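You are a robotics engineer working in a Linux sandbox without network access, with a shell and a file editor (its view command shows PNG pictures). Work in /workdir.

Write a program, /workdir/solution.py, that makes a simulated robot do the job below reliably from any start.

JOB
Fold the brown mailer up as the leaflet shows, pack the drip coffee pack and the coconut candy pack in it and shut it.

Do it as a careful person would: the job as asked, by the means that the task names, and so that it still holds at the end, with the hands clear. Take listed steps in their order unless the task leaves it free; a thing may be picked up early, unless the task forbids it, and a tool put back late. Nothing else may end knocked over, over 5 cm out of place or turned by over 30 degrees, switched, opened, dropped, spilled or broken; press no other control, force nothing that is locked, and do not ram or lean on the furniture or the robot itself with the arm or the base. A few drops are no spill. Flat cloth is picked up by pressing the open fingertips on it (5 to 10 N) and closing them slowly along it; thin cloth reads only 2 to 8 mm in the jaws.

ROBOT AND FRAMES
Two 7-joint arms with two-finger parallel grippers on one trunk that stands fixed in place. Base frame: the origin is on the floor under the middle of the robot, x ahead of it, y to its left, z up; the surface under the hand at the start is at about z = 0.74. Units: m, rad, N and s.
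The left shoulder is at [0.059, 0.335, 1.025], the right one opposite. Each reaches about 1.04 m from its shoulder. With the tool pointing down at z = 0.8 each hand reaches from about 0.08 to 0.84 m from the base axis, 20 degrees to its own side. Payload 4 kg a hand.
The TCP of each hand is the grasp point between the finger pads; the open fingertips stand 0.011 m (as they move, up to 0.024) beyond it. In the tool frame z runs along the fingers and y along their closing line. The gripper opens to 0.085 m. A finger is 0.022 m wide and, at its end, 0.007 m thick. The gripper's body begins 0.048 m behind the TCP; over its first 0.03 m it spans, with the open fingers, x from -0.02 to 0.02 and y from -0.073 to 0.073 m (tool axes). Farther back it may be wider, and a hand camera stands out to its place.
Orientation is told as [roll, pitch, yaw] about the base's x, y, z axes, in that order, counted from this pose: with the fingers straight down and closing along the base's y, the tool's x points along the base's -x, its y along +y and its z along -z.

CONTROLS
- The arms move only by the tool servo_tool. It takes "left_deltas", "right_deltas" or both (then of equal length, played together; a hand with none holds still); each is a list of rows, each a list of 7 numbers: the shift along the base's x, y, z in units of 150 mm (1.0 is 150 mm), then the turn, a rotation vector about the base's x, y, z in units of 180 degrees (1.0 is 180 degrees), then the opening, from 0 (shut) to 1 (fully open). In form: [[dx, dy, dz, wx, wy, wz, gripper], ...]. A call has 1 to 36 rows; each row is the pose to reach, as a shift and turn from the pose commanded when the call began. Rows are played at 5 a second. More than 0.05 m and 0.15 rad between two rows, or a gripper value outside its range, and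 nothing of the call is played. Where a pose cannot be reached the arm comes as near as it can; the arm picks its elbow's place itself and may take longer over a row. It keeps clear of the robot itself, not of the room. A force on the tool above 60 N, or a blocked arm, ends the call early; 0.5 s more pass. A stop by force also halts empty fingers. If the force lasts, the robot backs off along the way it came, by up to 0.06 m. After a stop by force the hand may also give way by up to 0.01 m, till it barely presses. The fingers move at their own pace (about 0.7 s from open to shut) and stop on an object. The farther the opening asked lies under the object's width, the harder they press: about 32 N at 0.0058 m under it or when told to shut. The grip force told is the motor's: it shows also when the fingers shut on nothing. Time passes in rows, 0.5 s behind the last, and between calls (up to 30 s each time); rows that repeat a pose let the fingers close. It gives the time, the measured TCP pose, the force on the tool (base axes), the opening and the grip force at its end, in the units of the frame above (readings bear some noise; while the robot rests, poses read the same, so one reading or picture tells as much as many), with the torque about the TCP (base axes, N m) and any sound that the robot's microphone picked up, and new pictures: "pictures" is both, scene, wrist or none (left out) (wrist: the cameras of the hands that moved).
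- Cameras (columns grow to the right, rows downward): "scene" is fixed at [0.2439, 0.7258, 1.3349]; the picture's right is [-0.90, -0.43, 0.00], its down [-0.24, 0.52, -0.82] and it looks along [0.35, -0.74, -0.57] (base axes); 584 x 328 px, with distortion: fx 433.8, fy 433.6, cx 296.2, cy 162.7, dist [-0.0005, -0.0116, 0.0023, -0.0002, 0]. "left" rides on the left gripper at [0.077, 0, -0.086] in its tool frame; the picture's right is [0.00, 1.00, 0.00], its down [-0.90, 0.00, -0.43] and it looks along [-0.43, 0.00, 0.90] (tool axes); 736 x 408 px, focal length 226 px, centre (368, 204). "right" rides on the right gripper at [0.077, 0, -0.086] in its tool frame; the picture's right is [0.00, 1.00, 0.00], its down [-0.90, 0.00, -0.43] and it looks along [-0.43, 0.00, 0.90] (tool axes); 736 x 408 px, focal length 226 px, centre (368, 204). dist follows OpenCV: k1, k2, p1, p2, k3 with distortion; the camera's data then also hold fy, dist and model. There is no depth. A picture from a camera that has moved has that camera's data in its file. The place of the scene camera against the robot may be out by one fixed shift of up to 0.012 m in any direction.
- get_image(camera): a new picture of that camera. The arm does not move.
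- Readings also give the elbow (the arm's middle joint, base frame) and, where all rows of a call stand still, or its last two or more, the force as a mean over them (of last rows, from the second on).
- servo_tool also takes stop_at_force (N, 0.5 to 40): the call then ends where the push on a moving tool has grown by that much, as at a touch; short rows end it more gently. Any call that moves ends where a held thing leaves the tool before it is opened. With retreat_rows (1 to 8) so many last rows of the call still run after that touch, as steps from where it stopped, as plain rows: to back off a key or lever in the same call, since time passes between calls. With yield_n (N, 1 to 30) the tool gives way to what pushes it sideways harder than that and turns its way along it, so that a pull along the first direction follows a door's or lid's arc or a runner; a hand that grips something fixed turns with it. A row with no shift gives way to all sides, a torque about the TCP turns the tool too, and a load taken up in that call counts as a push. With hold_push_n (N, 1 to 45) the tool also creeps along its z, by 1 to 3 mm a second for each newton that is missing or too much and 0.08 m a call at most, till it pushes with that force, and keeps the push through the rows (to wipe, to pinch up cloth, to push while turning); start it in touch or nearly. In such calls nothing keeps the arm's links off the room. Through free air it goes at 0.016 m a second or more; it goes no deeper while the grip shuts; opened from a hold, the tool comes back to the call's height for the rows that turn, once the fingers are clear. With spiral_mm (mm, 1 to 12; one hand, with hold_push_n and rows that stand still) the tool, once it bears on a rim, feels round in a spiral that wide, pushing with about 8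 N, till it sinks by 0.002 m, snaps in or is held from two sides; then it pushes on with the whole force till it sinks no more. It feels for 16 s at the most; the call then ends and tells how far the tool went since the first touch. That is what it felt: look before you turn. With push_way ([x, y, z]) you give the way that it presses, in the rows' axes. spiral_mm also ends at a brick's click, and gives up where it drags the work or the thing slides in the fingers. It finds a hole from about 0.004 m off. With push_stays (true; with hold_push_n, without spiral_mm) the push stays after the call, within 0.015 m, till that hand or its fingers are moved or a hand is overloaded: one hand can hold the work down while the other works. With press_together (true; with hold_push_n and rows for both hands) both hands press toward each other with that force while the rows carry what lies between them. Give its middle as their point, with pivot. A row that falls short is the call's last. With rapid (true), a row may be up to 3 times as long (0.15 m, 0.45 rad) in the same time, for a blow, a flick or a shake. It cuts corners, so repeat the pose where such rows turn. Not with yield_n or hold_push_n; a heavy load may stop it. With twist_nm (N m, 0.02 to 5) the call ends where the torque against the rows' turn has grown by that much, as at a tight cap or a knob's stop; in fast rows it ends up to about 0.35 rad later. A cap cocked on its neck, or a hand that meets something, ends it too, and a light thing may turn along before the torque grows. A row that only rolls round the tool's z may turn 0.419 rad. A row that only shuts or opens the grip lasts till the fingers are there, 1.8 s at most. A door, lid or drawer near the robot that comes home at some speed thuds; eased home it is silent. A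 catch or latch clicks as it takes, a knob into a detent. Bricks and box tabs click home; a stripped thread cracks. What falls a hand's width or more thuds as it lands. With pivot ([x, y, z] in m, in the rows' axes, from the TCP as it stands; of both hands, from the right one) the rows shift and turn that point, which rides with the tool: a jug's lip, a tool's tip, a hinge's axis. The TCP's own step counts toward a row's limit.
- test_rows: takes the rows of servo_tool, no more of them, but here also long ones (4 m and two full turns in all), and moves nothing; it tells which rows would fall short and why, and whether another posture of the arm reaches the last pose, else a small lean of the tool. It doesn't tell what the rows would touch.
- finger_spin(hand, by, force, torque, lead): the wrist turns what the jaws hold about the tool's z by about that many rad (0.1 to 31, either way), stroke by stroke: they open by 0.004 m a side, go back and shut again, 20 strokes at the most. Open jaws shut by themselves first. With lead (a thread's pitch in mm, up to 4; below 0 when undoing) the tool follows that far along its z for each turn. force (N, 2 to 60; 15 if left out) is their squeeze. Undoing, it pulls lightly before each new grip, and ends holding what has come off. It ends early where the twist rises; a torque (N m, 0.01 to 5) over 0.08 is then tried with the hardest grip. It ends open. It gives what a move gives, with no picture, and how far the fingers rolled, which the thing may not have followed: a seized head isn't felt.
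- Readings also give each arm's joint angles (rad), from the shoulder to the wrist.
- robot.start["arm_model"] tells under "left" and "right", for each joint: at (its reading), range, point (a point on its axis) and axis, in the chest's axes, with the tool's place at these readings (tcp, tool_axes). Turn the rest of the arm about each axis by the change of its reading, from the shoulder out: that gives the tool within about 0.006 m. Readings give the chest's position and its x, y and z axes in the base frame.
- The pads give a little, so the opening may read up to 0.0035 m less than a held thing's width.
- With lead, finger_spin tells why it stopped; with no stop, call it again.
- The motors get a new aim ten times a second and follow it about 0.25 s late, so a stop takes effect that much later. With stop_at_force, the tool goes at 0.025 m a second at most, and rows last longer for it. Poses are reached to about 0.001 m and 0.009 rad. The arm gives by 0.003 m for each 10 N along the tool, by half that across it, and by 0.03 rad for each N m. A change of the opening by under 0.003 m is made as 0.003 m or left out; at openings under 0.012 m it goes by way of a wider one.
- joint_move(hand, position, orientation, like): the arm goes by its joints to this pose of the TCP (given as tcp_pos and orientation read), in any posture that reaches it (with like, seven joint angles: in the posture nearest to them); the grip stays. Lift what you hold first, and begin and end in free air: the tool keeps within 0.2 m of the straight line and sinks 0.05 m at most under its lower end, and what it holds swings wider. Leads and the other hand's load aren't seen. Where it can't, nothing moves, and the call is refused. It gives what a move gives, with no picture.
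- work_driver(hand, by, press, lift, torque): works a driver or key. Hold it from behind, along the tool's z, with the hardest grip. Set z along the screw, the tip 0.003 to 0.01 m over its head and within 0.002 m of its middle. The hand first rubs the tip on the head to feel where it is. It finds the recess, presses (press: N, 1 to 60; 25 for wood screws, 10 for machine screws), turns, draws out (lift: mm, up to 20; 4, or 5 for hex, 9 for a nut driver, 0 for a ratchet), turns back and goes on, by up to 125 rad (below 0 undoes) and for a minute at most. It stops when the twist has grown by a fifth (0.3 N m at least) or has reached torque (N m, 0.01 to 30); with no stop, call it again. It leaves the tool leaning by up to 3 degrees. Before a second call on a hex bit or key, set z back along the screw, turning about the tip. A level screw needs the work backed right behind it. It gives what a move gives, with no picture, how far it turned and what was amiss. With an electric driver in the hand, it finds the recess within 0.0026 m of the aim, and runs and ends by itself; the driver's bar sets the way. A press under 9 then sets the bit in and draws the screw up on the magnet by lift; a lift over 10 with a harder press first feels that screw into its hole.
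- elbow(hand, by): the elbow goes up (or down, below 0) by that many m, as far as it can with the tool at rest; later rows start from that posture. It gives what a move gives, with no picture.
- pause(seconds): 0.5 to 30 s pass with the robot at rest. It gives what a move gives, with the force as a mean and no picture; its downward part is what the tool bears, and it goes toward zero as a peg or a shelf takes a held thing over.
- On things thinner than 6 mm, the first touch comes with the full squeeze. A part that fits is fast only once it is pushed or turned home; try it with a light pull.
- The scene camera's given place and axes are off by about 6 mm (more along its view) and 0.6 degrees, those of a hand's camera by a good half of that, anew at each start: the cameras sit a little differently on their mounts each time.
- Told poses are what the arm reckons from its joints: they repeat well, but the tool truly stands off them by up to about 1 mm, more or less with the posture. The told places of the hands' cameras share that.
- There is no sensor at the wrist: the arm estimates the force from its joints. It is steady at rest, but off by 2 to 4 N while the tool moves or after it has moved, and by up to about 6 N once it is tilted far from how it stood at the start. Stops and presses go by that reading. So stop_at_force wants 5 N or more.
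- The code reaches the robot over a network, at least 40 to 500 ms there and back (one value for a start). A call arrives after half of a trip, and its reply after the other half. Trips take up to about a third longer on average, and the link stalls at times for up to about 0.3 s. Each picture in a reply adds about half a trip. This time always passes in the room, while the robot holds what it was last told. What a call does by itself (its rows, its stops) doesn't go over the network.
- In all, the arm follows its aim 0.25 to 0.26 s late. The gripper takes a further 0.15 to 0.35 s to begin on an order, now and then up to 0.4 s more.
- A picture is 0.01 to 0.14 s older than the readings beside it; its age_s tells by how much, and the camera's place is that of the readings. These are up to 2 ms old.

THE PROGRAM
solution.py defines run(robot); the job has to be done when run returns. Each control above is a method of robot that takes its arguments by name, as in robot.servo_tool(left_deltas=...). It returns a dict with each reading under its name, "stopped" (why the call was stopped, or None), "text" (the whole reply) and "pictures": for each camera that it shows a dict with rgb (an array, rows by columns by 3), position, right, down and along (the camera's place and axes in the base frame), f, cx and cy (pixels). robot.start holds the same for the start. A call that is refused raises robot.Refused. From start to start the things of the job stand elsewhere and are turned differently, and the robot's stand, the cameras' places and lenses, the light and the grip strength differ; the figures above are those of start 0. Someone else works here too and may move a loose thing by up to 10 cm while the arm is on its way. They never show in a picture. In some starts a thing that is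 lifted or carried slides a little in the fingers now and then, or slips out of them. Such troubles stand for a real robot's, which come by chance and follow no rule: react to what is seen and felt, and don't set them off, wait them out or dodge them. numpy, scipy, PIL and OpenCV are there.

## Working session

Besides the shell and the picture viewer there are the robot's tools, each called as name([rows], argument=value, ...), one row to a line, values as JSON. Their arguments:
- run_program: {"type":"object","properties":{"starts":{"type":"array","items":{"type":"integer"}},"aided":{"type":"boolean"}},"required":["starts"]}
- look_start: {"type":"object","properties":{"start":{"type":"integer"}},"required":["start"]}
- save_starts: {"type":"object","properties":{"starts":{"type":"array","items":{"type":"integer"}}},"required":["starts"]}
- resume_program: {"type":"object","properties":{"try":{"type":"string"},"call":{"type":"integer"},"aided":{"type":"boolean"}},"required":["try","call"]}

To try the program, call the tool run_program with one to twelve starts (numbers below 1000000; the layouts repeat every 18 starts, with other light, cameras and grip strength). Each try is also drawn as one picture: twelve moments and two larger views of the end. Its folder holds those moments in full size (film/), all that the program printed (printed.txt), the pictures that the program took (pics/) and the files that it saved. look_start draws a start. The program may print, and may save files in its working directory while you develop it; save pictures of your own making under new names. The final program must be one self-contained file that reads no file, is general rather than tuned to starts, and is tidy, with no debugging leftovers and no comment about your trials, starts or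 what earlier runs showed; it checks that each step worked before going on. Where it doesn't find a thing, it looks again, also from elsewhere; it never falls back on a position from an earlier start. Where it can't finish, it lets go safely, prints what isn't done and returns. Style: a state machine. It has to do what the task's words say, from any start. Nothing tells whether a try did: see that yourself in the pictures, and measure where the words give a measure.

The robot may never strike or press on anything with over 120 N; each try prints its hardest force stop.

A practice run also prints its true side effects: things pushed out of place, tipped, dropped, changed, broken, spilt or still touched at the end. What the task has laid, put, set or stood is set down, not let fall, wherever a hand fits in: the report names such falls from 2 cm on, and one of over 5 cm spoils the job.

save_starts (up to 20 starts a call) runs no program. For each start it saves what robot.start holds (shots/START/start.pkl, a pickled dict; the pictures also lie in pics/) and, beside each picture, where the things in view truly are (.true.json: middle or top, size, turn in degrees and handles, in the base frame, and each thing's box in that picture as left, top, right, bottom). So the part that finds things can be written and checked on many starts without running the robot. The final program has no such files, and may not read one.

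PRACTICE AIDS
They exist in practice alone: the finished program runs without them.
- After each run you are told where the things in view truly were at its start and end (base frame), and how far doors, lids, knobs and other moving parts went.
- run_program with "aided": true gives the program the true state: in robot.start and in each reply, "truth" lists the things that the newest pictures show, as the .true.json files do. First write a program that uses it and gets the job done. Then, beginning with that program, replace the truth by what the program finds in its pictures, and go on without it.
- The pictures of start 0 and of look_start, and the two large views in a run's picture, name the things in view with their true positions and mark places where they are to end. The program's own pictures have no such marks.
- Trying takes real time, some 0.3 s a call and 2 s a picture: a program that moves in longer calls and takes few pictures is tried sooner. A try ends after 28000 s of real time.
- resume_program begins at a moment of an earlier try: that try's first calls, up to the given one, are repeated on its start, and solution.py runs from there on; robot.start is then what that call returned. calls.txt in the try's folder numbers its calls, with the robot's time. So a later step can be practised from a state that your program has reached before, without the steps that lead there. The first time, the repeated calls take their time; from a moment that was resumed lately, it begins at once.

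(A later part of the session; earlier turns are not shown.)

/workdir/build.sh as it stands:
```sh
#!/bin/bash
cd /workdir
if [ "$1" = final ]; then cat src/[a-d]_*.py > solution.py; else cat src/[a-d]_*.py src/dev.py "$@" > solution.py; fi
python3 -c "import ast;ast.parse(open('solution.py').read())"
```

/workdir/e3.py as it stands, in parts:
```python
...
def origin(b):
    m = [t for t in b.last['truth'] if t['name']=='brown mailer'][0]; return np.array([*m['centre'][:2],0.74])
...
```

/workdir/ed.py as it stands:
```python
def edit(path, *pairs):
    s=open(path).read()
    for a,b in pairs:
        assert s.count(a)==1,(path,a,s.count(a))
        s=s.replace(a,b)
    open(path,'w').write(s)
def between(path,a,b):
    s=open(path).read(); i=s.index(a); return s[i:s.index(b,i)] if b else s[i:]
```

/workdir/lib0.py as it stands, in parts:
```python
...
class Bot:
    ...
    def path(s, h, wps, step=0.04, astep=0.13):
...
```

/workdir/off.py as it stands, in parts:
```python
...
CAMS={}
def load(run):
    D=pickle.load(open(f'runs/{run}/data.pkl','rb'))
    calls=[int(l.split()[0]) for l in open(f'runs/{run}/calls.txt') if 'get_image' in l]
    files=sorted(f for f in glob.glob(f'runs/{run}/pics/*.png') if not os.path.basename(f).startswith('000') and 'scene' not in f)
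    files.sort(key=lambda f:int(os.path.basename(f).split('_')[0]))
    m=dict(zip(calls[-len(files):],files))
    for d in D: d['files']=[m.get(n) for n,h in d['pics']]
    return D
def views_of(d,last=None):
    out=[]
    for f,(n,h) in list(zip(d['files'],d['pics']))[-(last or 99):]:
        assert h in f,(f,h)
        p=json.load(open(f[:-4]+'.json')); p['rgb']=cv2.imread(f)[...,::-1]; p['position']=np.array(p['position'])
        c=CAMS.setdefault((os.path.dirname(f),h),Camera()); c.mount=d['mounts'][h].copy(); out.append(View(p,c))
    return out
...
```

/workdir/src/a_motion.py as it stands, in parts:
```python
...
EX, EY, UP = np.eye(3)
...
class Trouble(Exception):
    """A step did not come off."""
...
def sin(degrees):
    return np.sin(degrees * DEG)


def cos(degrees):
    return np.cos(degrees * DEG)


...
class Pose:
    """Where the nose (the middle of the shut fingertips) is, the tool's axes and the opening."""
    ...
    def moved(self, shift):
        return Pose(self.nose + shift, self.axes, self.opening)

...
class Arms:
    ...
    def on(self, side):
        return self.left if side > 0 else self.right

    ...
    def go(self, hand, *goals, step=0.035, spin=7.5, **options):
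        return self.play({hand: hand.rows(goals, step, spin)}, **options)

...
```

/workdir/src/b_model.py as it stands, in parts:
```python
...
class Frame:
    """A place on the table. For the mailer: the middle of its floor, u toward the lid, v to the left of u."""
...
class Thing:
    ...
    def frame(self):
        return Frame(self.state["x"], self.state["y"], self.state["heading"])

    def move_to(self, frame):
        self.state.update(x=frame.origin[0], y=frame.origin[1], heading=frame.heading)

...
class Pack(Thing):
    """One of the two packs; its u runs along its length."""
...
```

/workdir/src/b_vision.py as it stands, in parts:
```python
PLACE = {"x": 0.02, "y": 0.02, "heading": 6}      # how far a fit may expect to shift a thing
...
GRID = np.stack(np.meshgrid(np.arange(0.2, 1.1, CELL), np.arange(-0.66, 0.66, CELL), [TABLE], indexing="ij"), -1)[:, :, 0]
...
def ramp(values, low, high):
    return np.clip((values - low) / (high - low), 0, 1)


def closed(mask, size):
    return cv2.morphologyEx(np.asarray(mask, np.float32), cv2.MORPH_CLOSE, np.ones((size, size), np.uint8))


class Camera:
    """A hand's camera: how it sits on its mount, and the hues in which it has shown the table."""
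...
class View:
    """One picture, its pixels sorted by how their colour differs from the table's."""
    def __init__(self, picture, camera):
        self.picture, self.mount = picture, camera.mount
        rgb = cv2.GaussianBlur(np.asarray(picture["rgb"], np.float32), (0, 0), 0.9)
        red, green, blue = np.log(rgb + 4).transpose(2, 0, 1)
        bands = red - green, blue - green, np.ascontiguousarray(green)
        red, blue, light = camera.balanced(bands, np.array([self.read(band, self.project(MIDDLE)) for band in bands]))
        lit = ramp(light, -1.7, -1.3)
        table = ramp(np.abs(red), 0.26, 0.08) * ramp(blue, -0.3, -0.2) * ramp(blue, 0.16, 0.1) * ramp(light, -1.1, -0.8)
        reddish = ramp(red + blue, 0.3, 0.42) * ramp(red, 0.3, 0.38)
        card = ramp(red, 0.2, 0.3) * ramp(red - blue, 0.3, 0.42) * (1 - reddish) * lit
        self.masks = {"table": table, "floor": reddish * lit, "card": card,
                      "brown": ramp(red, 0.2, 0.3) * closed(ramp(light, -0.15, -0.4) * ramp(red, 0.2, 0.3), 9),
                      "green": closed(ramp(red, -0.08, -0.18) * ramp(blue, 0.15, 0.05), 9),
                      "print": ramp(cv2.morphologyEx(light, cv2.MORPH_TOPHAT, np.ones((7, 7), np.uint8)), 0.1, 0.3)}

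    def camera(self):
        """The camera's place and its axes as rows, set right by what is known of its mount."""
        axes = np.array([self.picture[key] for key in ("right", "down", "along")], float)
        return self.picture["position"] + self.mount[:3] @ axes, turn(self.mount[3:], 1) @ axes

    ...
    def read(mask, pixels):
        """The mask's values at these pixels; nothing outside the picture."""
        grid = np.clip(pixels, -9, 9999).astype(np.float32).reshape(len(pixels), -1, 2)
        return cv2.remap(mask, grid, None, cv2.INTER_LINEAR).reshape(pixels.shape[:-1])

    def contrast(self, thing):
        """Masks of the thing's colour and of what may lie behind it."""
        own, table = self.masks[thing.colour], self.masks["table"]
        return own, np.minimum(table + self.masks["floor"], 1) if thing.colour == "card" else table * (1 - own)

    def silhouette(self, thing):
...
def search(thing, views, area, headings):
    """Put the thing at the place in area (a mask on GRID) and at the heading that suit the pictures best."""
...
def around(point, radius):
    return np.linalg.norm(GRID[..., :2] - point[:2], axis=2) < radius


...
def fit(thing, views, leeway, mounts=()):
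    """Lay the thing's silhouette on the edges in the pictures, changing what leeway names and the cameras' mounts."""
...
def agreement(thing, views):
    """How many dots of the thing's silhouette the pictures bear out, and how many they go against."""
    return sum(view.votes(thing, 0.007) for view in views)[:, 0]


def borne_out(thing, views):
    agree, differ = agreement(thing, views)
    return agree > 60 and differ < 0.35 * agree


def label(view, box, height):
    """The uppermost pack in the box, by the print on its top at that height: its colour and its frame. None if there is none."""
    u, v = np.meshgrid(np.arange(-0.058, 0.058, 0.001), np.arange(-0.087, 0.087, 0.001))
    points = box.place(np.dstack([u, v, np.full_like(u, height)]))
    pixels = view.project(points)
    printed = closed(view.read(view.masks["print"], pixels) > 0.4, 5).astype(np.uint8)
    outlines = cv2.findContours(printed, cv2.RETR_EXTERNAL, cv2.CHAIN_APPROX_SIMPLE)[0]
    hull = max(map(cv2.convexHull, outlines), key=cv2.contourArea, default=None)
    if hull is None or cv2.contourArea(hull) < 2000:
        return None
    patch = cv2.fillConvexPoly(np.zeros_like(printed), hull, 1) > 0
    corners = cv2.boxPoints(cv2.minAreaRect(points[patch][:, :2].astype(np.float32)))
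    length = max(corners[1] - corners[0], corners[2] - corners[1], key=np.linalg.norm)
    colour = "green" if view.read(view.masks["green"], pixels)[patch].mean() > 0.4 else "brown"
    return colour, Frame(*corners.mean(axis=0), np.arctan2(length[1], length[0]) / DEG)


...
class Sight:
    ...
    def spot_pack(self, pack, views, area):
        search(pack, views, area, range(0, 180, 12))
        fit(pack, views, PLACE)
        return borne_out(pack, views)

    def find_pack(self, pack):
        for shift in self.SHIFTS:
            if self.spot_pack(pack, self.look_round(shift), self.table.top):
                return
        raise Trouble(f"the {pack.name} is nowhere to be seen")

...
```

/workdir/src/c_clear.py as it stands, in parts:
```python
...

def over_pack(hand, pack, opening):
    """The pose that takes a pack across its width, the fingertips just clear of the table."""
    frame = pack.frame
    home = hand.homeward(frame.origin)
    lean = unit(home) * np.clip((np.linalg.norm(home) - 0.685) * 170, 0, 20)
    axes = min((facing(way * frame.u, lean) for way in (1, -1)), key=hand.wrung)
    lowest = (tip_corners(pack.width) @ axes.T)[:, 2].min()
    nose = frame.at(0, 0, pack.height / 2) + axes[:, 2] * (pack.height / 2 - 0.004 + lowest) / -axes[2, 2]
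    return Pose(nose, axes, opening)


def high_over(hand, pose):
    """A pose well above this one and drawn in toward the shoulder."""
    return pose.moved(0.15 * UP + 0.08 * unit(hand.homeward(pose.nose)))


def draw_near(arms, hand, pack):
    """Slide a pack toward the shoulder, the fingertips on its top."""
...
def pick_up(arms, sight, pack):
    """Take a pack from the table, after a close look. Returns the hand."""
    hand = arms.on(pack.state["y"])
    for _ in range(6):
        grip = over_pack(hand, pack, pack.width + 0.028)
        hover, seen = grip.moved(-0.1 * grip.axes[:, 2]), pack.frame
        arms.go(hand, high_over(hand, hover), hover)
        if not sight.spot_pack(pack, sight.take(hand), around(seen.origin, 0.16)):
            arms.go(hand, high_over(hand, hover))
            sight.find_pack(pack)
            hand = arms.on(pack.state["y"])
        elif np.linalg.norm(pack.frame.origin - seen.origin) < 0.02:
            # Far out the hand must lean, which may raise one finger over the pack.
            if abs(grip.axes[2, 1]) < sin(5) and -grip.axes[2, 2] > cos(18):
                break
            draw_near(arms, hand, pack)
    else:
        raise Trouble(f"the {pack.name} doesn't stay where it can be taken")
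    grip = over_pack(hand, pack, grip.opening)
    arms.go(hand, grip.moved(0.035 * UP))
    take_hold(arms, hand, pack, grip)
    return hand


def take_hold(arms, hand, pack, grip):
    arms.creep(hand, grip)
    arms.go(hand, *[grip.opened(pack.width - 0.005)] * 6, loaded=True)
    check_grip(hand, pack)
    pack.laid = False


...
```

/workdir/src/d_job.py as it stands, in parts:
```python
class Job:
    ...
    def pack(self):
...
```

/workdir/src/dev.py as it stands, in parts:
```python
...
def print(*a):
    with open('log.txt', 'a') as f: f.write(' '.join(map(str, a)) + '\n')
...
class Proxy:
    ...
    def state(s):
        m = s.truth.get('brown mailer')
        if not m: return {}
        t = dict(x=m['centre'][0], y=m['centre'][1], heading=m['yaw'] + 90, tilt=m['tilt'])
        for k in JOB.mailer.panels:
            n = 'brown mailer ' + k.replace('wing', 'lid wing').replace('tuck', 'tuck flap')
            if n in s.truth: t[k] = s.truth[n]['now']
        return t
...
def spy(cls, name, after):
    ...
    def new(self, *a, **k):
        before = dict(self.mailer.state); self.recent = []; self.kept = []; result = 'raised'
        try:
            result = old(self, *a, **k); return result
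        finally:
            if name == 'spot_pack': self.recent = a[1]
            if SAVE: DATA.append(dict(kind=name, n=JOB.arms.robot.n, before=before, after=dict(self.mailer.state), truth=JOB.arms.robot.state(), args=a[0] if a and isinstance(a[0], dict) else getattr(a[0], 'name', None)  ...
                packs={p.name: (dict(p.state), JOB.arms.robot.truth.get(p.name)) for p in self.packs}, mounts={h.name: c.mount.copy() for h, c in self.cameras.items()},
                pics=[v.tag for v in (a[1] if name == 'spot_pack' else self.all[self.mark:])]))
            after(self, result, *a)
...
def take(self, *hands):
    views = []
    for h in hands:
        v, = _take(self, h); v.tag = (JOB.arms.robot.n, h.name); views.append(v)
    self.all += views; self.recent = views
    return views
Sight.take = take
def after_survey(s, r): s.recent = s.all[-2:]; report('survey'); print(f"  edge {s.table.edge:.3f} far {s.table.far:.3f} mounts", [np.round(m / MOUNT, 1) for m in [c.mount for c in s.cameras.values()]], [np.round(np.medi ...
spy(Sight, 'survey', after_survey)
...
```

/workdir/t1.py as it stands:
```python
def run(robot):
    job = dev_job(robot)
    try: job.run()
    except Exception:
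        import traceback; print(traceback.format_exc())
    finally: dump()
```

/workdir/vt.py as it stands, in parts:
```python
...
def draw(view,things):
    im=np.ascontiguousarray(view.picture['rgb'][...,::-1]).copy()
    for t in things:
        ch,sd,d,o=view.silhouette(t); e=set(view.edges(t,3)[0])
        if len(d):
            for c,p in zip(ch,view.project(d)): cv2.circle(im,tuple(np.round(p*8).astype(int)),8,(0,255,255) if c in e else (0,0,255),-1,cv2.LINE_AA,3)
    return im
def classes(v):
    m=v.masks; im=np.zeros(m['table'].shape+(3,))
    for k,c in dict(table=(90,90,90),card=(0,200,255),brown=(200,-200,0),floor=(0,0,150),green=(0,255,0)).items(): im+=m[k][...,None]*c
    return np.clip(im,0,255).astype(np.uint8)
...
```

run_program(starts=[14,5,4,6], aided=true)

```text
start 14: the program did not end by itself; ended at 1026 s after 443 calls; force stops 0; side effects: none; picture: runs/047_start14/film.png
truly, at the start (base frame, m): brown mailer middle [0.57, 0.0, 0.741], turned -5.0 degrees; drip coffee pack middle [0.733, 0.417, 0.749], turned 97.0 degrees; brown mailer inside top [0.571, 0.004, 0.743], turned -5.0 degrees; coconut candy pack middle [0.597, -0.249, 0.749], turned -33.0 degrees; brown mailer tuck flap middle [0.595, 0.271, 0.741], turned to -0.0 degrees (shut 90.0, open 0.0); brown mailer left lid wing middle [0.477, 0.195, 0.741], turned to 0.0 degrees (shut 90.0, open 0.0); brown mailer lid middle [0.587, 0.183, 0.741], turned to -0.0 degrees (shut 90.0, open 0.0); brown mailer right lid wing middle [0.697, 0.174, 0.741], turned to 0.0 degrees (shut 90.0, open 0.0); brown mailer back wall middle [0.579, 0.093, 0.741], turned to -0.0 degrees (shut 90.0, open 0.0); brown mailer left back ear middle [0.457, 0.102,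 0.741], turned to 0.0 degrees (shut 90.0, open 0.0); brown mailer left front ear middle [0.44, -0.08, 0.741], turned to -0.0 degrees (shut 90.0, open 0.0); brown mailer front wall middle [0.562, -0.093, 0.741], turned to 0.0 degrees (shut 90.0, open 0.0); brown mailer right back ear middle [0.701, 0.08, 0.741], turned to 0.0 degrees (shut 90.0, open 0.0); brown mailer left outer wall middle [0.441, 0.012, 0.741], turned to -0.0 degrees (shut 90.0, open 0.0); brown mailer left wall top middle [0.406, 0.015, 0.741], turned to 0.0 degrees (shut 90.0, open 0.0); brown mailer left inner wall middle [0.372, 0.018, 0.741], turned to 0.0 degrees (shut 90.0, open 0.0)
truly, at the end (base frame, m): brown mailer middle [0.57, 0.0, 0.741], turned -5.0 degrees; drip coffee pack middle [0.733, 0.417, 0.749], turned 97.0 degrees; brown mailer inside top [0.571, 0.004, 0.743], turned -5.0 degrees; coconut candy pack middle [0.597, -0.249, 0.749], turned -33.0 degrees; brown mailer lid middle [0.587, 0.183, 0.741], turned to -0.0 degrees (shut 90.0, open 0.0); brown mailer tuck flap middle [0.595, 0.271, 0.741], turned to -0.0 degrees (shut 90.0, open 0.0); brown mailer left lid wing middle [0.477, 0.195, 0.741], turned to 0.0 degrees (shut 90.0, open 0.0); brown mailer back wall middle [0.579, 0.093, 0.741], turned to -0.0 degrees (shut 90.0, open 0.0); brown mailer front wall middle [0.562, -0.093, 0.741], turned to 0.0 degrees (shut 90.0, open 0.0); brown mailer right lid wing middle [0.697, 0.174, 0.741], turned to 0.0 degrees (shut 90.0, open 0.0); brown mailer left back ear middle [0.457, 0.102, 0.741], turned to 0.0 degrees (shut 90.0, open 0.0); brown mailer right front ear middle [0.684, -0.103, 0.741], turned to -0.0 degrees (shut 90.0, open 0.0); brown mailer left front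 ear middle [0.44, -0.08, 0.741], turned to -0.0 degrees (shut 90.0, open 0.0); brown mailer right back ear middle [0.701, 0.08, 0.741], turned to 0.0 degrees (shut 90.0, open 0.0); brown mailer left outer wall middle [0.441, 0.012, 0.741], turned to -0.0 degrees (shut 90.0, open 0.0); brown mailer right outer wall middle [0.7, -0.012, 0.741], turned to 0.0 degrees (shut 90.0, open 0.0)
truly, parts that move: brown mailer tuck flap turns from 90 (shut) to 0 (open) degrees: -0 at the start, -0 to -0 on the way, -0 at the end; brown mailer left lid wing turns from 90 (shut) to 0 (open) degrees: 0 at the start, 0 to 0 on the way, 0 at the end; brown mailer lid turns from 90 (shut) to 0 (open) degrees: -0 at the start, -0 to -0 on the way, -0 at the end; brown mailer right lid wing turns from 90 (shut) to 0 (open) degrees: 0 at the start, 0 to 0 on the way, 0 at the end; brown mailer back wall turns from 90 (shut) to 0 (open) degrees: -0 at the start, -0 to -0 on the way, -0 at the end; brown mailer left back ear turns from 90 (shut) to 0 (open) degrees: 0 at the start, 0 to 0 on the way, 0 at the end; brown mailer left front ear turns from 90 (shut) to 0 (open) degrees: -0 at the start, -0 to -0 on the way, -0 at the end; brown mailer front wall turns from 90 (shut) to 0 (open) degrees: 0 at the start, 0 to 0 on the way, 0 at the end

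start 5: the program ran to its end; ended at 885 s after 344 calls; force stops 0; side effects: none; picture: runs/047_start5/film.png
truly, at the start (base frame, m): brown mailer middle [0.684, 0.091, 0.741], turned 100.0 degrees; drip coffee pack middle [0.831, 0.37, 0.749], turned -80.0 degrees; brown mailer inside top [0.68, 0.091, 0.743], turned 100.0 degrees; coconut candy pack middle [0.674, -0.327, 0.749], turned -98.0 degrees; brown mailer right lid wing middle [0.482, 0.167, 0.741], turned to 0.0 degrees (shut 90.0, open 0.0); brown mailer right back ear middle [0.572, 0.195, 0.741], turned to 0.0 degrees (shut 90.0, open 0.0); brown mailer right inner wall middle [0.648, 0.287, 0.741], turned to 0.0 degrees (shut 90.0, open 0.0); brown mailer right wall top middle [0.655, 0.254, 0.741], turned to 0.0 degrees (shut 90.0, open 0.0); brown mailer right outer wall middle [0.661, 0.219, 0.741], turned to 0.0 degrees (shut 90.0, open 0.0); brown mailer lid middle [0.502, 0.059, 0.741], turned to -0.0 degrees (shut 90.0, open 0.0); brown mailer back wall middle [0.592, 0.075, 0.741], turned to -0.0 degrees (shut 90.0, open 0.0); brown mailer tuck flap middle [0.416, 0.043, 0.741], turned to -0.0 degrees (shut 90.0, open 0.0); brown mailer left lid wing middle [0.521, -0.05, 0.741], turned to 0.0 degrees (shut 90.0, open 0.0); brown mailer right front ear middle [0.752, 0.228, 0.741], turned to -0.0 degrees (shut 90.0, open 0.0); brown mailer left back ear middle [0.616, -0.045, 0.741], turned to 0.0 degrees (shut 90.0, open 0.0); brown mailer front wall middle [0.775, 0.108, 0.741], turned to 0.0 degrees (shut 90.0, open 0.0)
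truly, at the end (base frame, m): brown mailer right wall top middle [0.562, 0.096, 0.805], turned to 81.7 degrees (shut 90.0, open 0.0); brown mailer left wall top middle [0.564, -0.095, 0.805], turned to 81.6 degrees (shut 90.0, open 0.0); brown mailer right outer wall middle [0.562, 0.099, 0.773], turned to 89.6 degrees (shut 90.0, open 0.0); brown mailer left outer wall middle [0.564, -0.098, 0.773], turned to 89.6 degrees (shut 90.0, open 0.0); brown mailer right lid wing middle [0.562, 0.082, 0.779], turned to 102.9 degrees (shut 90.0, open 0.0); brown mailer left lid wing middle [0.564, -0.082, 0.779], turned to 101.8 degrees (shut 90.0, open 0.0); brown mailer right inner wall middle [0.562, 0.092, 0.774], turned to 97.6 degrees (shut 90.0, open 0.0); brown mailer left inner wall middle [0.564, -0.091, 0.774], turned to 97.7 degrees (shut 90.0, open 0.0); brown mailer lid middle [0.563, 0.0, 0.802], turned to 91.0 degrees (shut 90.0, open 0.0); brown mailer back wall middle [0.503, 0.0, 0.773], turned to 91.2 degrees (shut 90.0, open 0.0); brown mailer front wall middle [0.625, 0.001, 0.773], turned to 89.2 degrees (shut 90.0, open 0.0)
truly, parts that move: brown mailer right lid wing turns from 90 (shut) to 0 (open) degrees: 0 at the start, 0 to 172 on the way, 102.9 at the end; brown mailer right back ear turns from 90 (shut) to 0 (open) degrees: 0 at the start, -54 to 150.9 on the way, 89.6 at the end; brown mailer right inner wall turns from 90 (shut) to 0 (open) degrees: 0 at the start, 0 to 110.3 on the way, 97.6 at the end; brown mailer right wall top turns from 90 (shut) to 0 (open) degrees: 0 at the start, 0 to 98.6 on the way, 81.7 at the end; brown mailer right outer wall turns from 90 (shut) to 0 (open) degrees: 0 at the start, 0 to 90.4 on the way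, 89.6 at the end; brown mailer lid turns from 90 (shut) to 0 (open) degrees: -0 at the start, -26.9 to 91 on the way, 91 at the end; brown mailer back wall turns from 90 (shut) to 0 (open) degrees: -0 at the start, -0 to 153.5 on the way, 91.2 at the end; brown mailer tuck flap turns from 90 (shut) to 0 (open) degrees: -0 at the start, -1 to 119.9 on the way, 88.6 at the end

start 4: the program ran to its end; ended at 938 s after 310 calls; force stops 0; side effects: none; picture: runs/047_start4/film.png
truly, at the start (base frame, m): brown mailer middle [0.529, 0.026, 0.741], turned -83.0 degrees; drip coffee pack middle [0.764, 0.338, 0.749], turned -179.0 degrees; brown mailer inside top [0.533, 0.026, 0.743], turned -83.0 degrees; coconut candy pack middle [0.688, -0.233, 0.749], turned -152.0 degrees; brown mailer right inner wall middle [0.555, -0.172, 0.741], turned to 0.0 degrees (shut 90.0, open 0.0); brown mailer right wall top middle [0.55, -0.138, 0.741], turned to 0.0 degrees (shut 90.0, open 0.0); brown mailer right front ear middle [0.454, -0.108, 0.741], turned to -0.0 degrees (shut 90.0, open 0.0); brown mailer right outer wall middle [0.546, -0.103, 0.741], turned to 0.0 degrees (shut 90.0, open 0.0); brown mailer right back ear middle [0.636, -0.084, 0.741], turned to 0.0 degrees (shut 90.0, open 0.0); brown mailer front wall middle [0.437, 0.014, 0.741], turned to 0.0 degrees (shut 90.0, open 0.0); brown mailer right lid wing middle [0.727, -0.06, 0.741], turned to 0.0 degrees (shut 90.0, open 0.0); brown mailer back wall middle [0.621, 0.038, 0.741], turned to -0.0 degrees (shut 90.0, open 0.0); brown mailer lid middle [0.712, 0.049, 0.741], turned to -0.0 degrees (shut 90.0, open 0.0); brown mailer left front ear middle [0.422, 0.135,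 0.741], turned to -0.0 degrees (shut 90.0, open 0.0)
truly, at the end (base frame, m): brown mailer right wall top middle [0.504, 0.096, 0.805], turned to 82.8 degrees (shut 90.0, open 0.0); brown mailer left wall top middle [0.504, -0.095, 0.805], turned to 81.1 degrees (shut 90.0, open 0.0); brown mailer right outer wall middle [0.504, 0.099, 0.773], turned to 89.6 degrees (shut 90.0, open 0.0); brown mailer left outer wall middle [0.504, -0.098, 0.773], turned to 89.6 degrees (shut 90.0, open 0.0); brown mailer right lid wing middle [0.503, 0.082, 0.779], turned to 102.9 degrees (shut 90.0, open 0.0); brown mailer left lid wing middle [0.504, -0.082, 0.779], turned to 102.1 degrees (shut 90.0, open 0.0); brown mailer right inner wall middle [0.504, 0.092, 0.774], turned to 96.5 degrees (shut 90.0, open 0.0); brown mailer left inner wall middle [0.504, -0.091, 0.775], turned to 98.2 degrees (shut 90.0, open 0.0); brown mailer lid middle [0.503, 0.0, 0.802], turned to 91.0 degrees (shut 90.0, open 0.0); brown mailer back wall middle [0.443, 0.0, 0.773], turned to 91.2 degrees (shut 90.0, open 0.0); brown mailer front wall middle [0.566, 0.0, 0.773], turned to 89.2 degrees (shut 90.0, open 0.0)
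truly, parts that move: brown mailer right inner wall turns from 90 (shut) to 0 (open) degrees: 0 at the start, 0 to 110.3 on the way, 96.5 at the end; brown mailer right wall top turns from 90 (shut) to 0 (open) degrees: 0 at the start, 0 to 99 on the way, 82.8 at the end; brown mailer right front ear turns from 90 (shut) to 0 (open) degrees: -0 at the start, -57.4 to 151.7 on the way, 89.5 at the end; brown mailer right outer wall turns from 90 (shut) to 0 (open) degrees: 0 at the start, 0 to 90.4 on the way, 89.6 at the end; brown mailer right back ear turns from 90 (shut) to 0 (open) degrees: 0 at the start, -58.9 to 151.2 on the way, 89.6 at the end; brown mailer front wall turns from 90 (shut) to 0 (open) degrees: 0 at the start, 0 to 154.5 on the way, 89.2 at the end; brown mailer right lid wing turns from 90 (shut) to 0 (open) degrees: 0 at the start, 0 to 172 on the way, 102.9 at the end; brown mailer back wall turns from 90 (shut) to 0 (open) degrees: -0 at the start, -0 to 155 on the way, 91.2 at the end

start 6: the program ran to its end; ended at 965 s after 364 calls; force stops 0; side effects: none; picture: runs/047_start6/film.png
truly, at the start (base frame, m): brown mailer middle [0.493, -0.008, 0.741], turned -64.0 degrees; drip coffee pack middle [0.657, 0.293, 0.749], turned -121.0 degrees; brown mailer inside top [0.497, -0.007, 0.743], turned -64.0 degrees; coconut candy pack middle [0.687, -0.194, 0.749], turned 61.0 degrees; brown mailer right front ear middle [0.465, -0.159, 0.741], turned to -0.0 degrees (shut 90.0, open 0.0); brown mailer right wall top middle [0.566, -0.156, 0.741], turned to 0.0 degrees (shut 90.0, open 0.0); brown mailer right outer wall middle [0.55, -0.125, 0.741], turned to 0.0 degrees (shut 90.0, open 0.0); brown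 mailer right inner wall middle [0.581, -0.187, 0.741], turned to 0.0 degrees (shut 90.0, open 0.0); brown mailer left back ear middle [0.522, 0.142, 0.741], turned to 0.0 degrees (shut 90.0, open 0.0); brown mailer left inner wall middle [0.406, 0.171, 0.741], turned to 0.0 degrees (shut 90.0, open 0.0); brown mailer left wall top middle [0.421, 0.14, 0.741], turned to 0.0 degrees (shut 90.0, open 0.0); brown mailer left lid wing middle [0.611, 0.172, 0.741], turned to 0.0 degrees (shut 90.0, open 0.0); brown mailer left outer wall middle [0.436, 0.108, 0.741], turned to 0.0 degrees (shut 90.0, open 0.0); brown mailer right back ear middle [0.629, -0.078, 0.741], turned to 0.0 degrees (shut 90.0, open 0.0); brown mailer front wall middle [0.41, -0.049, 0.741], turned to 0.0 degrees (shut 90.0, open 0.0); brown mailer back wall middle [0.577, 0.033, 0.741], turned to -0.0 degrees (shut 90.0, open 0.0)
truly, at the end (base frame, m): brown mailer right wall top middle [0.509, 0.093, 0.804], turned to 94.2 degrees (shut 90.0, open 0.0); brown mailer left wall top middle [0.518, -0.097, 0.805], turned to 80.9 degrees (shut 90.0, open 0.0); brown mailer right outer wall middle [0.509, 0.097, 0.773], turned to 89.6 degrees (shut 90.0, open 0.0); brown mailer right lid wing middle [0.51, 0.08, 0.779], turned to 101.8 degrees (shut 90.0, open 0.0); brown mailer left outer wall middle [0.518, -0.1, 0.773], turned to 89.6 degrees (shut 90.0, open 0.0); brown mailer left lid wing middle [0.517, -0.084, 0.779], turned to 101.8 degrees (shut 90.0, open 0.0); brown mailer left inner wall middle [0.518, -0.093, 0.775], turned to 98.4 degrees (shut 90.0, open 0.0); brown mailer right inner wall middle [0.51, 0.09, 0.773], turned to 85.1 degrees (shut 90.0, open 0.0); brown mailer lid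 middle [0.513, -0.002, 0.802], turned to 91.2 degrees (shut 90.0, open 0.0); brown mailer back wall middle [0.453, -0.004, 0.773], turned to 91.0 degrees (shut 90.0, open 0.0); brown mailer front wall middle [0.575, 0.001, 0.773], turned to 89.3 degrees (shut 90.0, open 0.0)
truly, parts that move: brown mailer right front ear turns from 90 (shut) to 0 (open) degrees: -0 at the start, -44.9 to 153.1 on the way, 89.5 at the end; brown mailer right wall top turns from 90 (shut) to 0 (open) degrees: 0 at the start, 0 to 99.4 on the way, 94.2 at the end; brown mailer right outer wall turns from 90 (shut) to 0 (open) degrees: 0 at the start, 0 to 90.4 on the way, 89.6 at the end; brown mailer right inner wall turns from 90 (shut) to 0 (open) degrees: 0 at the start, 0 to 109.8 on the way, 85.1 at the end; brown mailer left back ear turns from 90 (shut) to 0 (open) degrees: 0 at the start, -58.1 to 149.2 on the way, 89.6 at the end; brown mailer left inner wall turns from 90 (shut) to 0 (open) degrees: 0 at the start, 0 to 109.6 on the way, 98.4 at the end; brown mailer left wall top turns from 90 (shut) to 0 (open) degrees: 0 at the start, 0 to 98.6 on the way, 80.9 at the end; brown mailer left lid wing turns from 90 (shut) to 0 (open) degrees: 0 at the start, 0 to 172 on the way, 101.8 at the end
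```

```bash
cd /workdir && cat > lg.sh <<'E'
#!/bin/bash
# brief view of logs of a run
for d in runs/$1_*; do echo "== $d"; grep -v -E "^   (drip|coco).*\] $|edge|heard click, click|true (drip|coco).*tilt [012]$" $d/log.txt | awk '/^\[.* look\]/ && !/MARGIN|TILT|\[(shut|flaps)/ {next} {print}' | cut -c1-190 | awk '/^   grip/ {printf "%s/%s ", $2, $3; next} {print}' | head -${2:-40}; done
E
chmod +x lg.sh; ./lg.sh 047
```

```text
== runs/047_start14
[survey survey] #8 t=12 (0.571,-0.000,85) err 1.0,-0.5,-0.2 [551   7]
   coco (0.596,-0.249,147) err [-1.  0.] -0 [97 73] NO
   coco (0.596,-0.249,146) err [-1.  0.] -1 [100  68] NO
   coco (0.596,-0.249,147) err [-1.  0.] -0 [97 70] NO
   coco (0.597,-0.249,147) err [-0.  0.] -0 [98 73] NO
   coco (0.596,-0.249,147) err [-1.  0.] -0 [98 73] NO
   coco (0.596,-0.248,147) err [-1.  1.] -0 [98 74] NO
making room: the coconut candy pack doesn't stay where it can be taken
   coco (0.596,-0.249,146) err [-1.  0.] -1 [97 75] NO
   coco (0.596,-0.249,147) err [-1.  0.] -0 [97 74] NO
   coco (0.597,-0.249,146) err [-0.  0.] -1 [98 75] NO
   coco (0.596,-0.249,146) err [-1.  0.] -1 [97 73] NO
   coco (0.597,-0.249,146) err [-0.  0.] -1 [99 72] NO
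   coco (0.596,-0.249,147) err [-1.  0.] -0 [99 71] NO
making room: the coconut candy pack doesn't stay where it can be taken
   coco (0.596,-0.249,147) err [-1.  0.] -0 [99 72] NO
   coco (0.597,-0.249,147) err [-0.  0.] -0 [98 71] NO
   coco (0.597,-0.249,147) err [-0.  0.] -0 [98 72] NO
   coco (0.596,-0.249,146) err [-1.  0.] -1 [98 72] NO
   coco (0.597,-0.249,147) err [-0.  0.] -0 [98 70] NO
   coco (0.596,-0.249,147) err [-1.  0.] -0 [99 72] NO
making room: the coconut candy pack doesn't stay where it can be taken
   coco (0.596,-0.249,146) err [-1.  0.] -1 [98 70] NO
   coco (0.596,-0.249,147) err [-1.  0.] -0 [98 74] NO
   coco (0.596,-0.249,146) err [-1.  0.] -1 [99 72] NO
   coco (0.597,-0.248,146) err [-0.  1.] -1 [100  71] NO
   coco (0.596,-0.248,146) err [-1.  1.] -1 [98 73] NO
   coco (0.596,-0.249,147) err [-1.  0.] 0 [99 71] NO
making room: the coconut candy pack doesn't stay where it can be taken
   coco (0.596,-0.249,147) err [-1.  0.] -0 [98 71] NO
   coco (0.597,-0.248,146) err [-0.  1.] -1 [98 74] NO
   coco (0.596,-0.249,147) err [-1.  0.] -0 [98 73] NO
   coco (0.596,-0.249,146) err [-1.  0.] -1 [98 71] NO
   coco (0.596,-0.249,146) err [-1.  0.] -1 [98 74] NO
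   coco (0.597,-0.248,146) err [-0.  1.] -1 [98 73] NO
making room: the coconut candy pack doesn't stay where it can be taken
   coco (0.596,-0.249,147) err [-1.  0.] 0 [98 72] NO
   coco (0.596,-0.249,147) err [-1.  0.] -0 [99 70] NO
   coco (0.596,-0.248,146) err [-1.  1.] -1 [97 73] NO
   coco (0.596,-0.248,146) err [-1.  1.] -1 [97 74] NO
== runs/047_start4
[survey survey] #9 t=18 (0.529,0.025,7) err 0.2,-1.1,0.4 [591   3]
49.7/15.9 49.7/15.8 49.7/15.8    inside coco (0.501,-0.002,-90) err [ 2. -1.] 0 [-1.  2.] True
51.1/15.5   #236 true drip [0.764, 0.338, 0.749] -> [0.53, 0.21, 0.775] yaw -179->-90 tilt 3
[pack confirm 708] #236 t=686 (0.500,-0.000,180) err 1.2,-0.1,0.1 [150  26]
51.1/15.0 51.1/15.3    inside drip (0.501,-0.000,-88) err [ 0. -0.] 1 [-1. -0.] True
[flaps confirm 416] #252 t=722 (0.500,-0.000,180) err -1.1,-0.2,0.2 [95 25]
[flaps look] #269 t=786 (0.501,0.000,180) err 0.3,-0.6,0.2 T=62/60 Rw=103/99 MARGIN l4 0.18 ELBOW 1.04 [606  13]
[flaps confirm 972] #274 t=797 (0.501,0.000,180) err -1.7,-0.6,0.2 [217   9]
[flaps look] #287 t=841 (0.504,0.000,180) err -0.3,0.1,0.1 Lw=102/99 MARGIN r4 0.19 [553  17]
[shut look] #310 t=937 (0.505,-0.000,180) err 1.3,-0.5,0.1 lid=-14/93 T=62/88 ELBOW 0.99 [575   0]
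The mailer is folded, packed and shut.
== runs/047_start5
[survey survey] #8 t=9 (0.683,0.091,190) err -1.1,0.1,0.3 [540   2]
49.3/18.7 49.3/19.2 49.5/19.0 49.3/18.8 49.3/19.0    inside coco (0.559,-0.002,-90) err [-1. -1.] -1 [0. 1.] True
51.3/17.1 [pack confirm 511] #270 t=650 (0.560,-0.001,180) err -0.2,-0.7,0.4 [149  23]
51.3/17.2 51.3/17.3    inside drip (0.559,0.000,-90) err [-1.  0.] -1 [ 1. -1.] True
[flaps confirm 503] #286 t=681 (0.560,-0.001,180) err -0.4,-0.7,0.4 [73 17]
[flaps look] #303 t=750 (0.561,0.000,181) err -0.7,-0.7,-0.4 T=60/59 Rw=103/99 ELBOW 1.05 [600  10]
[flaps confirm 907] #308 t=760 (0.561,0.000,181) err -1.7,0.3,-0.4 [221  10]
[flaps look] #321 t=798 (0.563,-0.000,181) err -0.1,-0.1,-0.5 Lw=102/100 MARGIN r7 0.27 [579  15]
[shut look] #344 t=885 (0.565,-0.001,180) err 1.6,-0.6,-0.7 lid=-13/94 T=60/88 Rbe=90/90 ELBOW 1.02 [588   1]
The mailer is folded, packed and shut.
== runs/047_start6
[survey survey] #8 t=10 (0.494,-0.010,26) err 0.6,-1.6,-0.2 [610   3]
49.2/15.2 49.2/14.9 51.2/12.0 51.2/12.1 49.2/15.1 49.2/15.3 49.2/14.6    inside coco (0.503,-0.002,-90) err [ 1. -0.] 0 [-0. -1.] True
51.2/12.0 [pack confirm 674] #265 t=667 (0.503,-0.003,180) err 1.0,-2.1,0.3 [177  18]
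51.2/12.3   #266 STOP stopped in row 4 (left hand): the held thing left the tool; the commanded pose is now the measured o
packing: the drip coffee pack slipped out of the fingers
   drip (0.693,0.360,59) err [167. 158.] -31 [  0 190] NO
51.2/12.0 51.2/11.9 51.2/12.3    inside drip (0.502,-0.005,-90) err [ 0. -1.] 0 [1. 3.] True
[flaps confirm 438] #306 t=772 (0.503,-0.003,180) err -0.9,-0.7,-0.5 [79 23]
[flaps look] #323 t=826 (0.506,-0.002,181) err 0.9,-1.5,-0.2 T=61/64 Rw=102/101 MARGIN l4 0.18 [579   2]
[flaps confirm 710] #328 t=836 (0.506,-0.002,181) err -1.1,-1.5,-0.2 [214   6]
[flaps look] #341 t=876 (0.508,-0.003,181) err 0.1,-1.5,-0.1 Lw=102/101 MARGIN r4 0.21 [568   9]
[shut look] #364 t=964 (0.515,-0.003,182) err 1.1,-1.1,-0.6 lid=-14/93 T=61/88 Rt=94/81 Ri=85/99 ELBOW 1.09 [580   0]
The mailer is folded, packed and shut.
```

```bash
cd /workdir && grep edge runs/047_start14/log.txt; ls runs/047_start14; cat > o1.py <<'E'
from off import *
fs=sorted(glob.glob('runs/047_start14/pics/*right.png'))
c=Camera(); V=[]
for f in fs[:4]:
    p=json.load(open(f[:-4]+'.json')); p['rgb']=cv2.imread(f)[...,::-1]; p['position']=np.array(p['position']); V.append(View(p,c))
print(fs[:4],np.round(c.hues,2))
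v=V[3]; pk=Pack("coconut candy pack", "green", 0.1, 0.05, 0.018); pk.move_to(Frame(.596,-.249,147)); fit(pk,[v],PLACE); print(agreement(pk,[v]))
cv2.imwrite('v.png',np.hstack([draw(v,[pk]),classes(v)]))
rgb=np.log(cv2.GaussianBlur(v.picture['rgb'].astype(np.float32),(0,0),.9)+4)
for x,y in ((368,20),(300,120),(440,120),(368,230),(250,60),(368,130)): r,g,b=rgb[y,x]; print(x,y,np.round([r-g,b-g,g],2))
E
python3 o1.py
```

```text
  edge 0.368 far 0.848 mounts [array([-1.7,  0.6, -1.7,  0. , -0.8,  0.5]), array([ 0.9,  0.1,  1.4, -0. ,  2. ,  0.1])] [array([-0.18, -0.18], dtype=float32), array([-0.2 , -0.16], dtype=float32)]
calls.txt
film
film.png
log.txt
pics
printed.txt
solution.py
['runs/047_start14/pics/000_right.png', 'runs/047_start14/pics/002_right.png', 'runs/047_start14/pics/005_right.png', 'runs/047_start14/pics/010_right.png'] [[-0.2  -0.16]
 [-0.2  -0.16]
 [-0.2  -0.16]
 [-0.19 -0.15]]
[86.146835   3.6734324]
368 20 [-0.64 -0.39  4.98]
300 120 [ 0.15 -0.3   4.98]
440 120 [ 0.14 -0.28  5.01]
368 230 [ 0.13 -0.27  4.73]
250 60 [-0.2  -0.16  4.88]
368 130 [ 0.15 -0.3   5.01]
```

View /workdir/v.png

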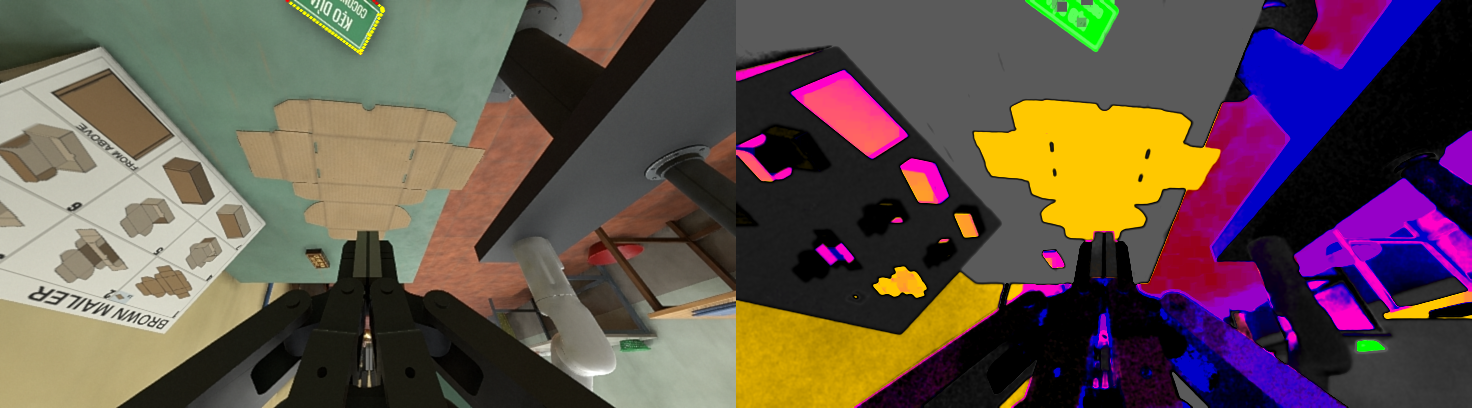

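```bash
cd /workdir && sed -i 's/fs\[:4\]/fs[:5]/g; s/v=V\[3\]/v=V[4]/' o1.py && python3 o1.py
```

```text
['runs/047_start14/pics/000_right.png', 'runs/047_start14/pics/002_right.png', 'runs/047_start14/pics/005_right.png', 'runs/047_start14/pics/010_right.png', 'runs/047_start14/pics/013_right.png'] [[-0.2  -0.16]
 [-0.2  -0.16]
 [-0.2  -0.16]
 [-0.19 -0.15]
 [-0.19 -0.15]]
[101.63159  73.74458]
368 20 [-0.2  -0.16  4.76]
300 120 [-0.2  -0.16  4.94]
440 120 [-0.19 -0.17  4.85]
368 230 [-0.14 -0.12  5.38]
250 60 [-0.2  -0.16  4.81]
368 130 [-0.67 -0.58  4.16]
```

View /workdir/v.png

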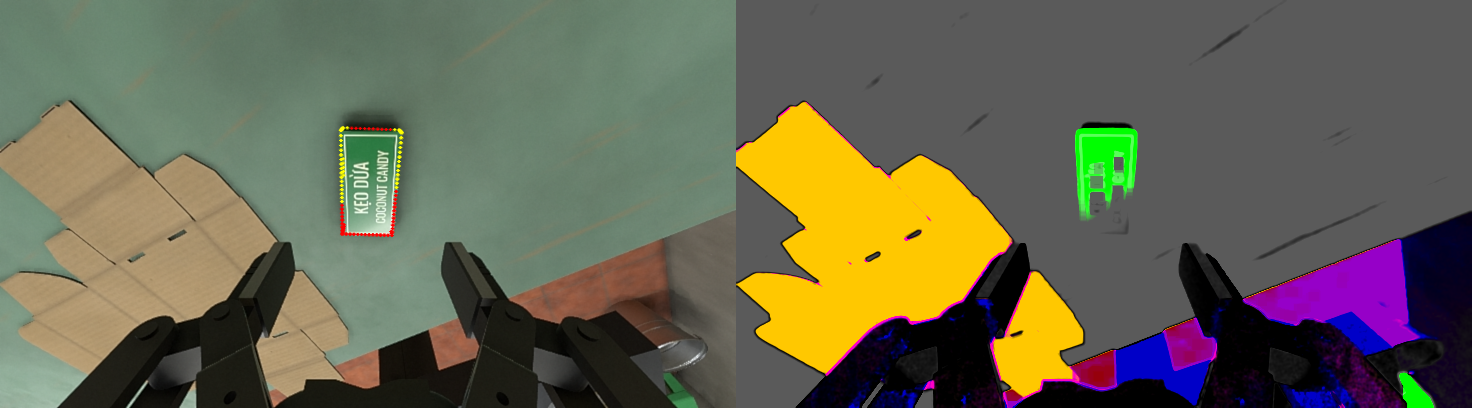

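```bash
cd /workdir && cat runs/047_start14/printed.txt | tail -5; tail -3 runs/047_start14/log.txt; ls runs/047_start14/pics | wc -l; python3 - <<'E'
from ed import *
edit('src/b_vision.py',
('''        own, table = self.masks[thing.colour], self.masks["table"]
        return own, np.minimum(table + self.masks["floor"], 1) if thing.colour == "card" else table * (1 - own)
''','''        own = self.masks[thing.colour]
        return own, self.masks["room"] if thing.colour == "card" else self.masks["bare"] * (1 - own)
'''),
(between('src/b_vision.py','        self.masks = {"table"','    def camera(self)'),
'''        printed = ramp(cv2.morphologyEx(light, cv2.MORPH_TOPHAT, np.ones((7, 7), np.uint8)), 0.1, 0.3)
        self.masks = {"red": red, "table": table, "card": card, "print": printed,
                      "room": np.minimum(table + reddish * lit, 1),
                      "bare": table * (1 - closed(printed, 15)),      # glare gives a pack the table's colour
                      "brown": ramp(red, 0.2, 0.3) * closed(ramp(light, -0.15, -0.4) * ramp(red, 0.2, 0.3), 9),
                      "green": closed(ramp(red, -0.08, -0.18) * ramp(blue, 0.15, 0.05), 9)}

'''),
('''view.read(view.masks["green"], pixels)[patch].mean() > 0.4 else''','''np.quantile(view.read(view.masks["red"], pixels)[patch], 0.25) < 0.1 else'''),
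('''        search(pack, views, area, range(0, 180, 12))
        fit(pack, views, PLACE)
        return borne_out(pack, views)
''','''        believed = pack.frame
        search(pack, views, area, range(0, 180, 12))
        fit(pack, views, PLACE)
        found = borne_out(pack, views)
        if not found:
            pack.move_to(believed)
        return found
'''))
edit('src/c_clear.py',
(between('src/c_clear.py','    hand = arms.on(pack.state["y"])\n    for _ in range(6)','    take_hold(arms, hand, pack, grip)\n    return'),
'''    for _ in range(5):
        hand, seen = arms.on(pack.state["y"]), pack.frame
        grip = over_pack(hand, pack)
        hover = grip.moved(-0.1 * grip.axes[:, 2])
        arms.go(hand, high_over(hand, hover), hover)
        close = sight.spot_pack(pack, sight.take(hand), around(seen.origin, 0.16))
        if not close:
            arms.go(hand, high_over(hand, hover))
            sight.find_pack(pack)
        if np.linalg.norm(pack.frame.origin - seen.origin) > 0.02:
            continue
        if not close:
            arms.go(hand, high_over(hand, hover), hover)
        # Far out the hand must lean, which may raise one finger over the pack.
        grip = over_pack(hand, pack)
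        if abs(grip.axes[2, 1]) < sin(5) and -grip.axes[2, 2] > cos(18):
            break
        draw_near(arms, hand, pack)
    else:
        raise Trouble(f"the {pack.name} doesn't stay where it can be taken")
    arms.go(hand, grip.moved(0.035 * UP))
'''),
('def over_pack(hand, pack, opening):','def over_pack(hand, pack):'),
('    return Pose(nose, axes, opening)\n\n\ndef high_over','    return Pose(nose, axes, pack.width + 0.028)\n\n\ndef high_over'))
edit('src/dev.py',
("pics=[v.tag for v in (a[1] if name == 'spot_pack' else self.all[self.mark:])]","pics=[v.tag for v in a[1]] if name == 'spot_pack' else self.all[self.mark:]"),
("self.all += views; self.recent = views","self.all += [v.tag for v in views]; self.recent = self.latest = views"),
("s.recent = s.all[-2:];","s.recent = s.latest;"))
edit('vt.py',("floor=(0,0,150),",""),("table=(90,90,90)","bare=(90,90,90)"))
E
cat >> o1.py <<'E'
cv2.imwrite('v.png',np.hstack([draw(v,[pk]),classes(v),np.dstack([v.masks['print']*255]*3).astype(np.uint8)])[60:300].reshape(240,3,736,3)[:,:,200:540].reshape(240,-1,3))
E
python3 o1.py | sed -n 7p
```

```text
   coco (0.596,-0.249,147) err [-1.  0.] -0 [98 70] NO
   coco (0.598,-0.247,147) err [1. 2.] 0 [348  43] 
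   coco (0.596,-0.248,147) err [-1.  1.] -0 [99 72] NO
506
368 20 [-0.2  -0.16  4.76]
```

View /workdir/v.png

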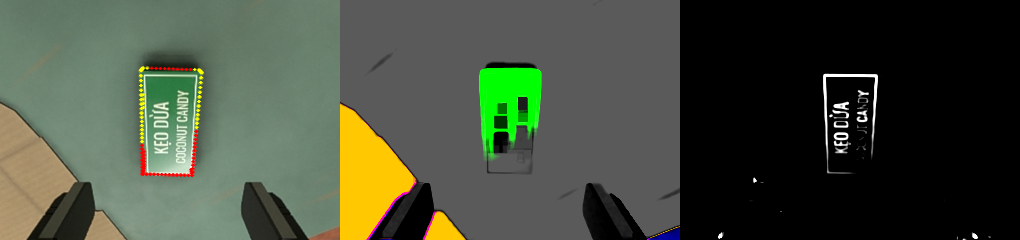

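```bash
cd /workdir && python3 - <<'E'
from ed import *
edit('src/b_vision.py',
('''"bare": table * (1 - closed(printed, 15)),      # glare gives a pack the table's colour''','''"bare": table * ramp(light, 0.4, 0.25) * (1 - closed(printed, 15)),     # glare gives a pack the table's hue'''))
E
python3 o1.py | sed -n 6p
cat > o2.py <<'E'
from off import *
import sys
for run in sorted(glob.glob('runs/04[237]_*')):
    if not os.path.exists(run+'/data.pkl'): continue
    D=load(run[5:]); out=run[5:]; CAMS.clear()
    for d in D:
        if d['kind']!='spot_pack' or None in d['files']: continue
        T=d['packs'][d['args']][1]
        if d['n']>270 and '043' in run and run[-1] in '56': continue
        if not T or T['centre'][2]>.75: continue
        V=views_of(d); pk=[p for p in (Pack("coconut candy pack", "green", 0.1, 0.05, 0.018),Pack("drip coffee pack", "brown", 0.115, 0.052, 0.019)) if p.name==d['args']][0]
        search(pk,V,around(np.array(T['centre']),.16) if len(V)==1 else GRID[...,0]>.4,range(0,180,12)); fit(pk,V,PLACE); a=agreement(pk,V)
        out+=f" {pk.name[0]}{len(V)}:{np.linalg.norm(pk.frame.origin[:2]-T['centre'][:2])*1000:.0f}/{a[0]:.0f}/{a[1]:.0f}"
    print(out)
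E
python3 o2.py
```

```text
[102.59767   23.440441]
042_start1 d4:1/246/13 c4:0/423/22 c1:1/175/5 c4:0/348/26 d1:2/121/3 c1:0/168/8
042_start11 d4:1/242/10 c4:1/193/38 d1:2/94/4 d4:2/252/11 c1:1/178/0 c4:2/221/39 d1:2/99/3 c1:1/176/0
042_start2 d4:1/135/20 c4:3/273/20 d1:1/101/4 d4:2/152/13 d1:0/104/4
042_start3 d4:2/289/7 c4:2/447/14 c1:1/166/1 c4:2/430/14 d1:1/131/4 c1:1/168/1
043_start2 d4:1/127/21 c4:3/274/17 d1:1/100/4 d4:0/149/10 d1:1/105/4 c1:2/162/4
043_start4 d4:1/233/5 c4:1/458/29
043_start5 d4:1/235/6 c4:0/256/19 c1:1/174/3 c4:1/252/24 d1:2/168/9 d1:2/170/9 d1:2/167/8 d1:2/170/8 d1:2/172/5
043_start6 d4:2/349/7 c4:1/468/10 d1:1/178/3 d4:2/319/5 c1:1/177/0 c4:0/370/13 d1:1/179/2
047_start4 c4:1/454/35 d4:1/229/6 c1:1/161/4 d1:1/136/4
047_start5 c4:0/254/20 d4:2/234/7 c1:1/173/2 c4:1/257/21 c1:2/174/3 d1:3/172/7 d1:1/177/4
047_start6 c4:1/463/12 d4:2/343/9 c1:1/169/1 c4:0/362/16 d1:1/175/3 d4:3/306/9 c1:1/170/2 d1:2/177/3 d1:2/80/0 d4:3/354/83 d1:2/189/2
```

```bash
cd /workdir
./build.sh t1.py; python3 dry.py 14 flaps | grep -E "^pack|clear" | head -3
```

```text
clear_table    t=   40 err=0 margin=0.49(l6) j6=0.78 gap=299 low=100 stand=312
clear_table    t=   40 err=0 margin=9.00 j6=9.00 gap=9000 low=9000 stand=9000
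pack           t=  525 err=0 margin=0.56(r6) j6=0.73 gap=126 low=105 stand=299
```

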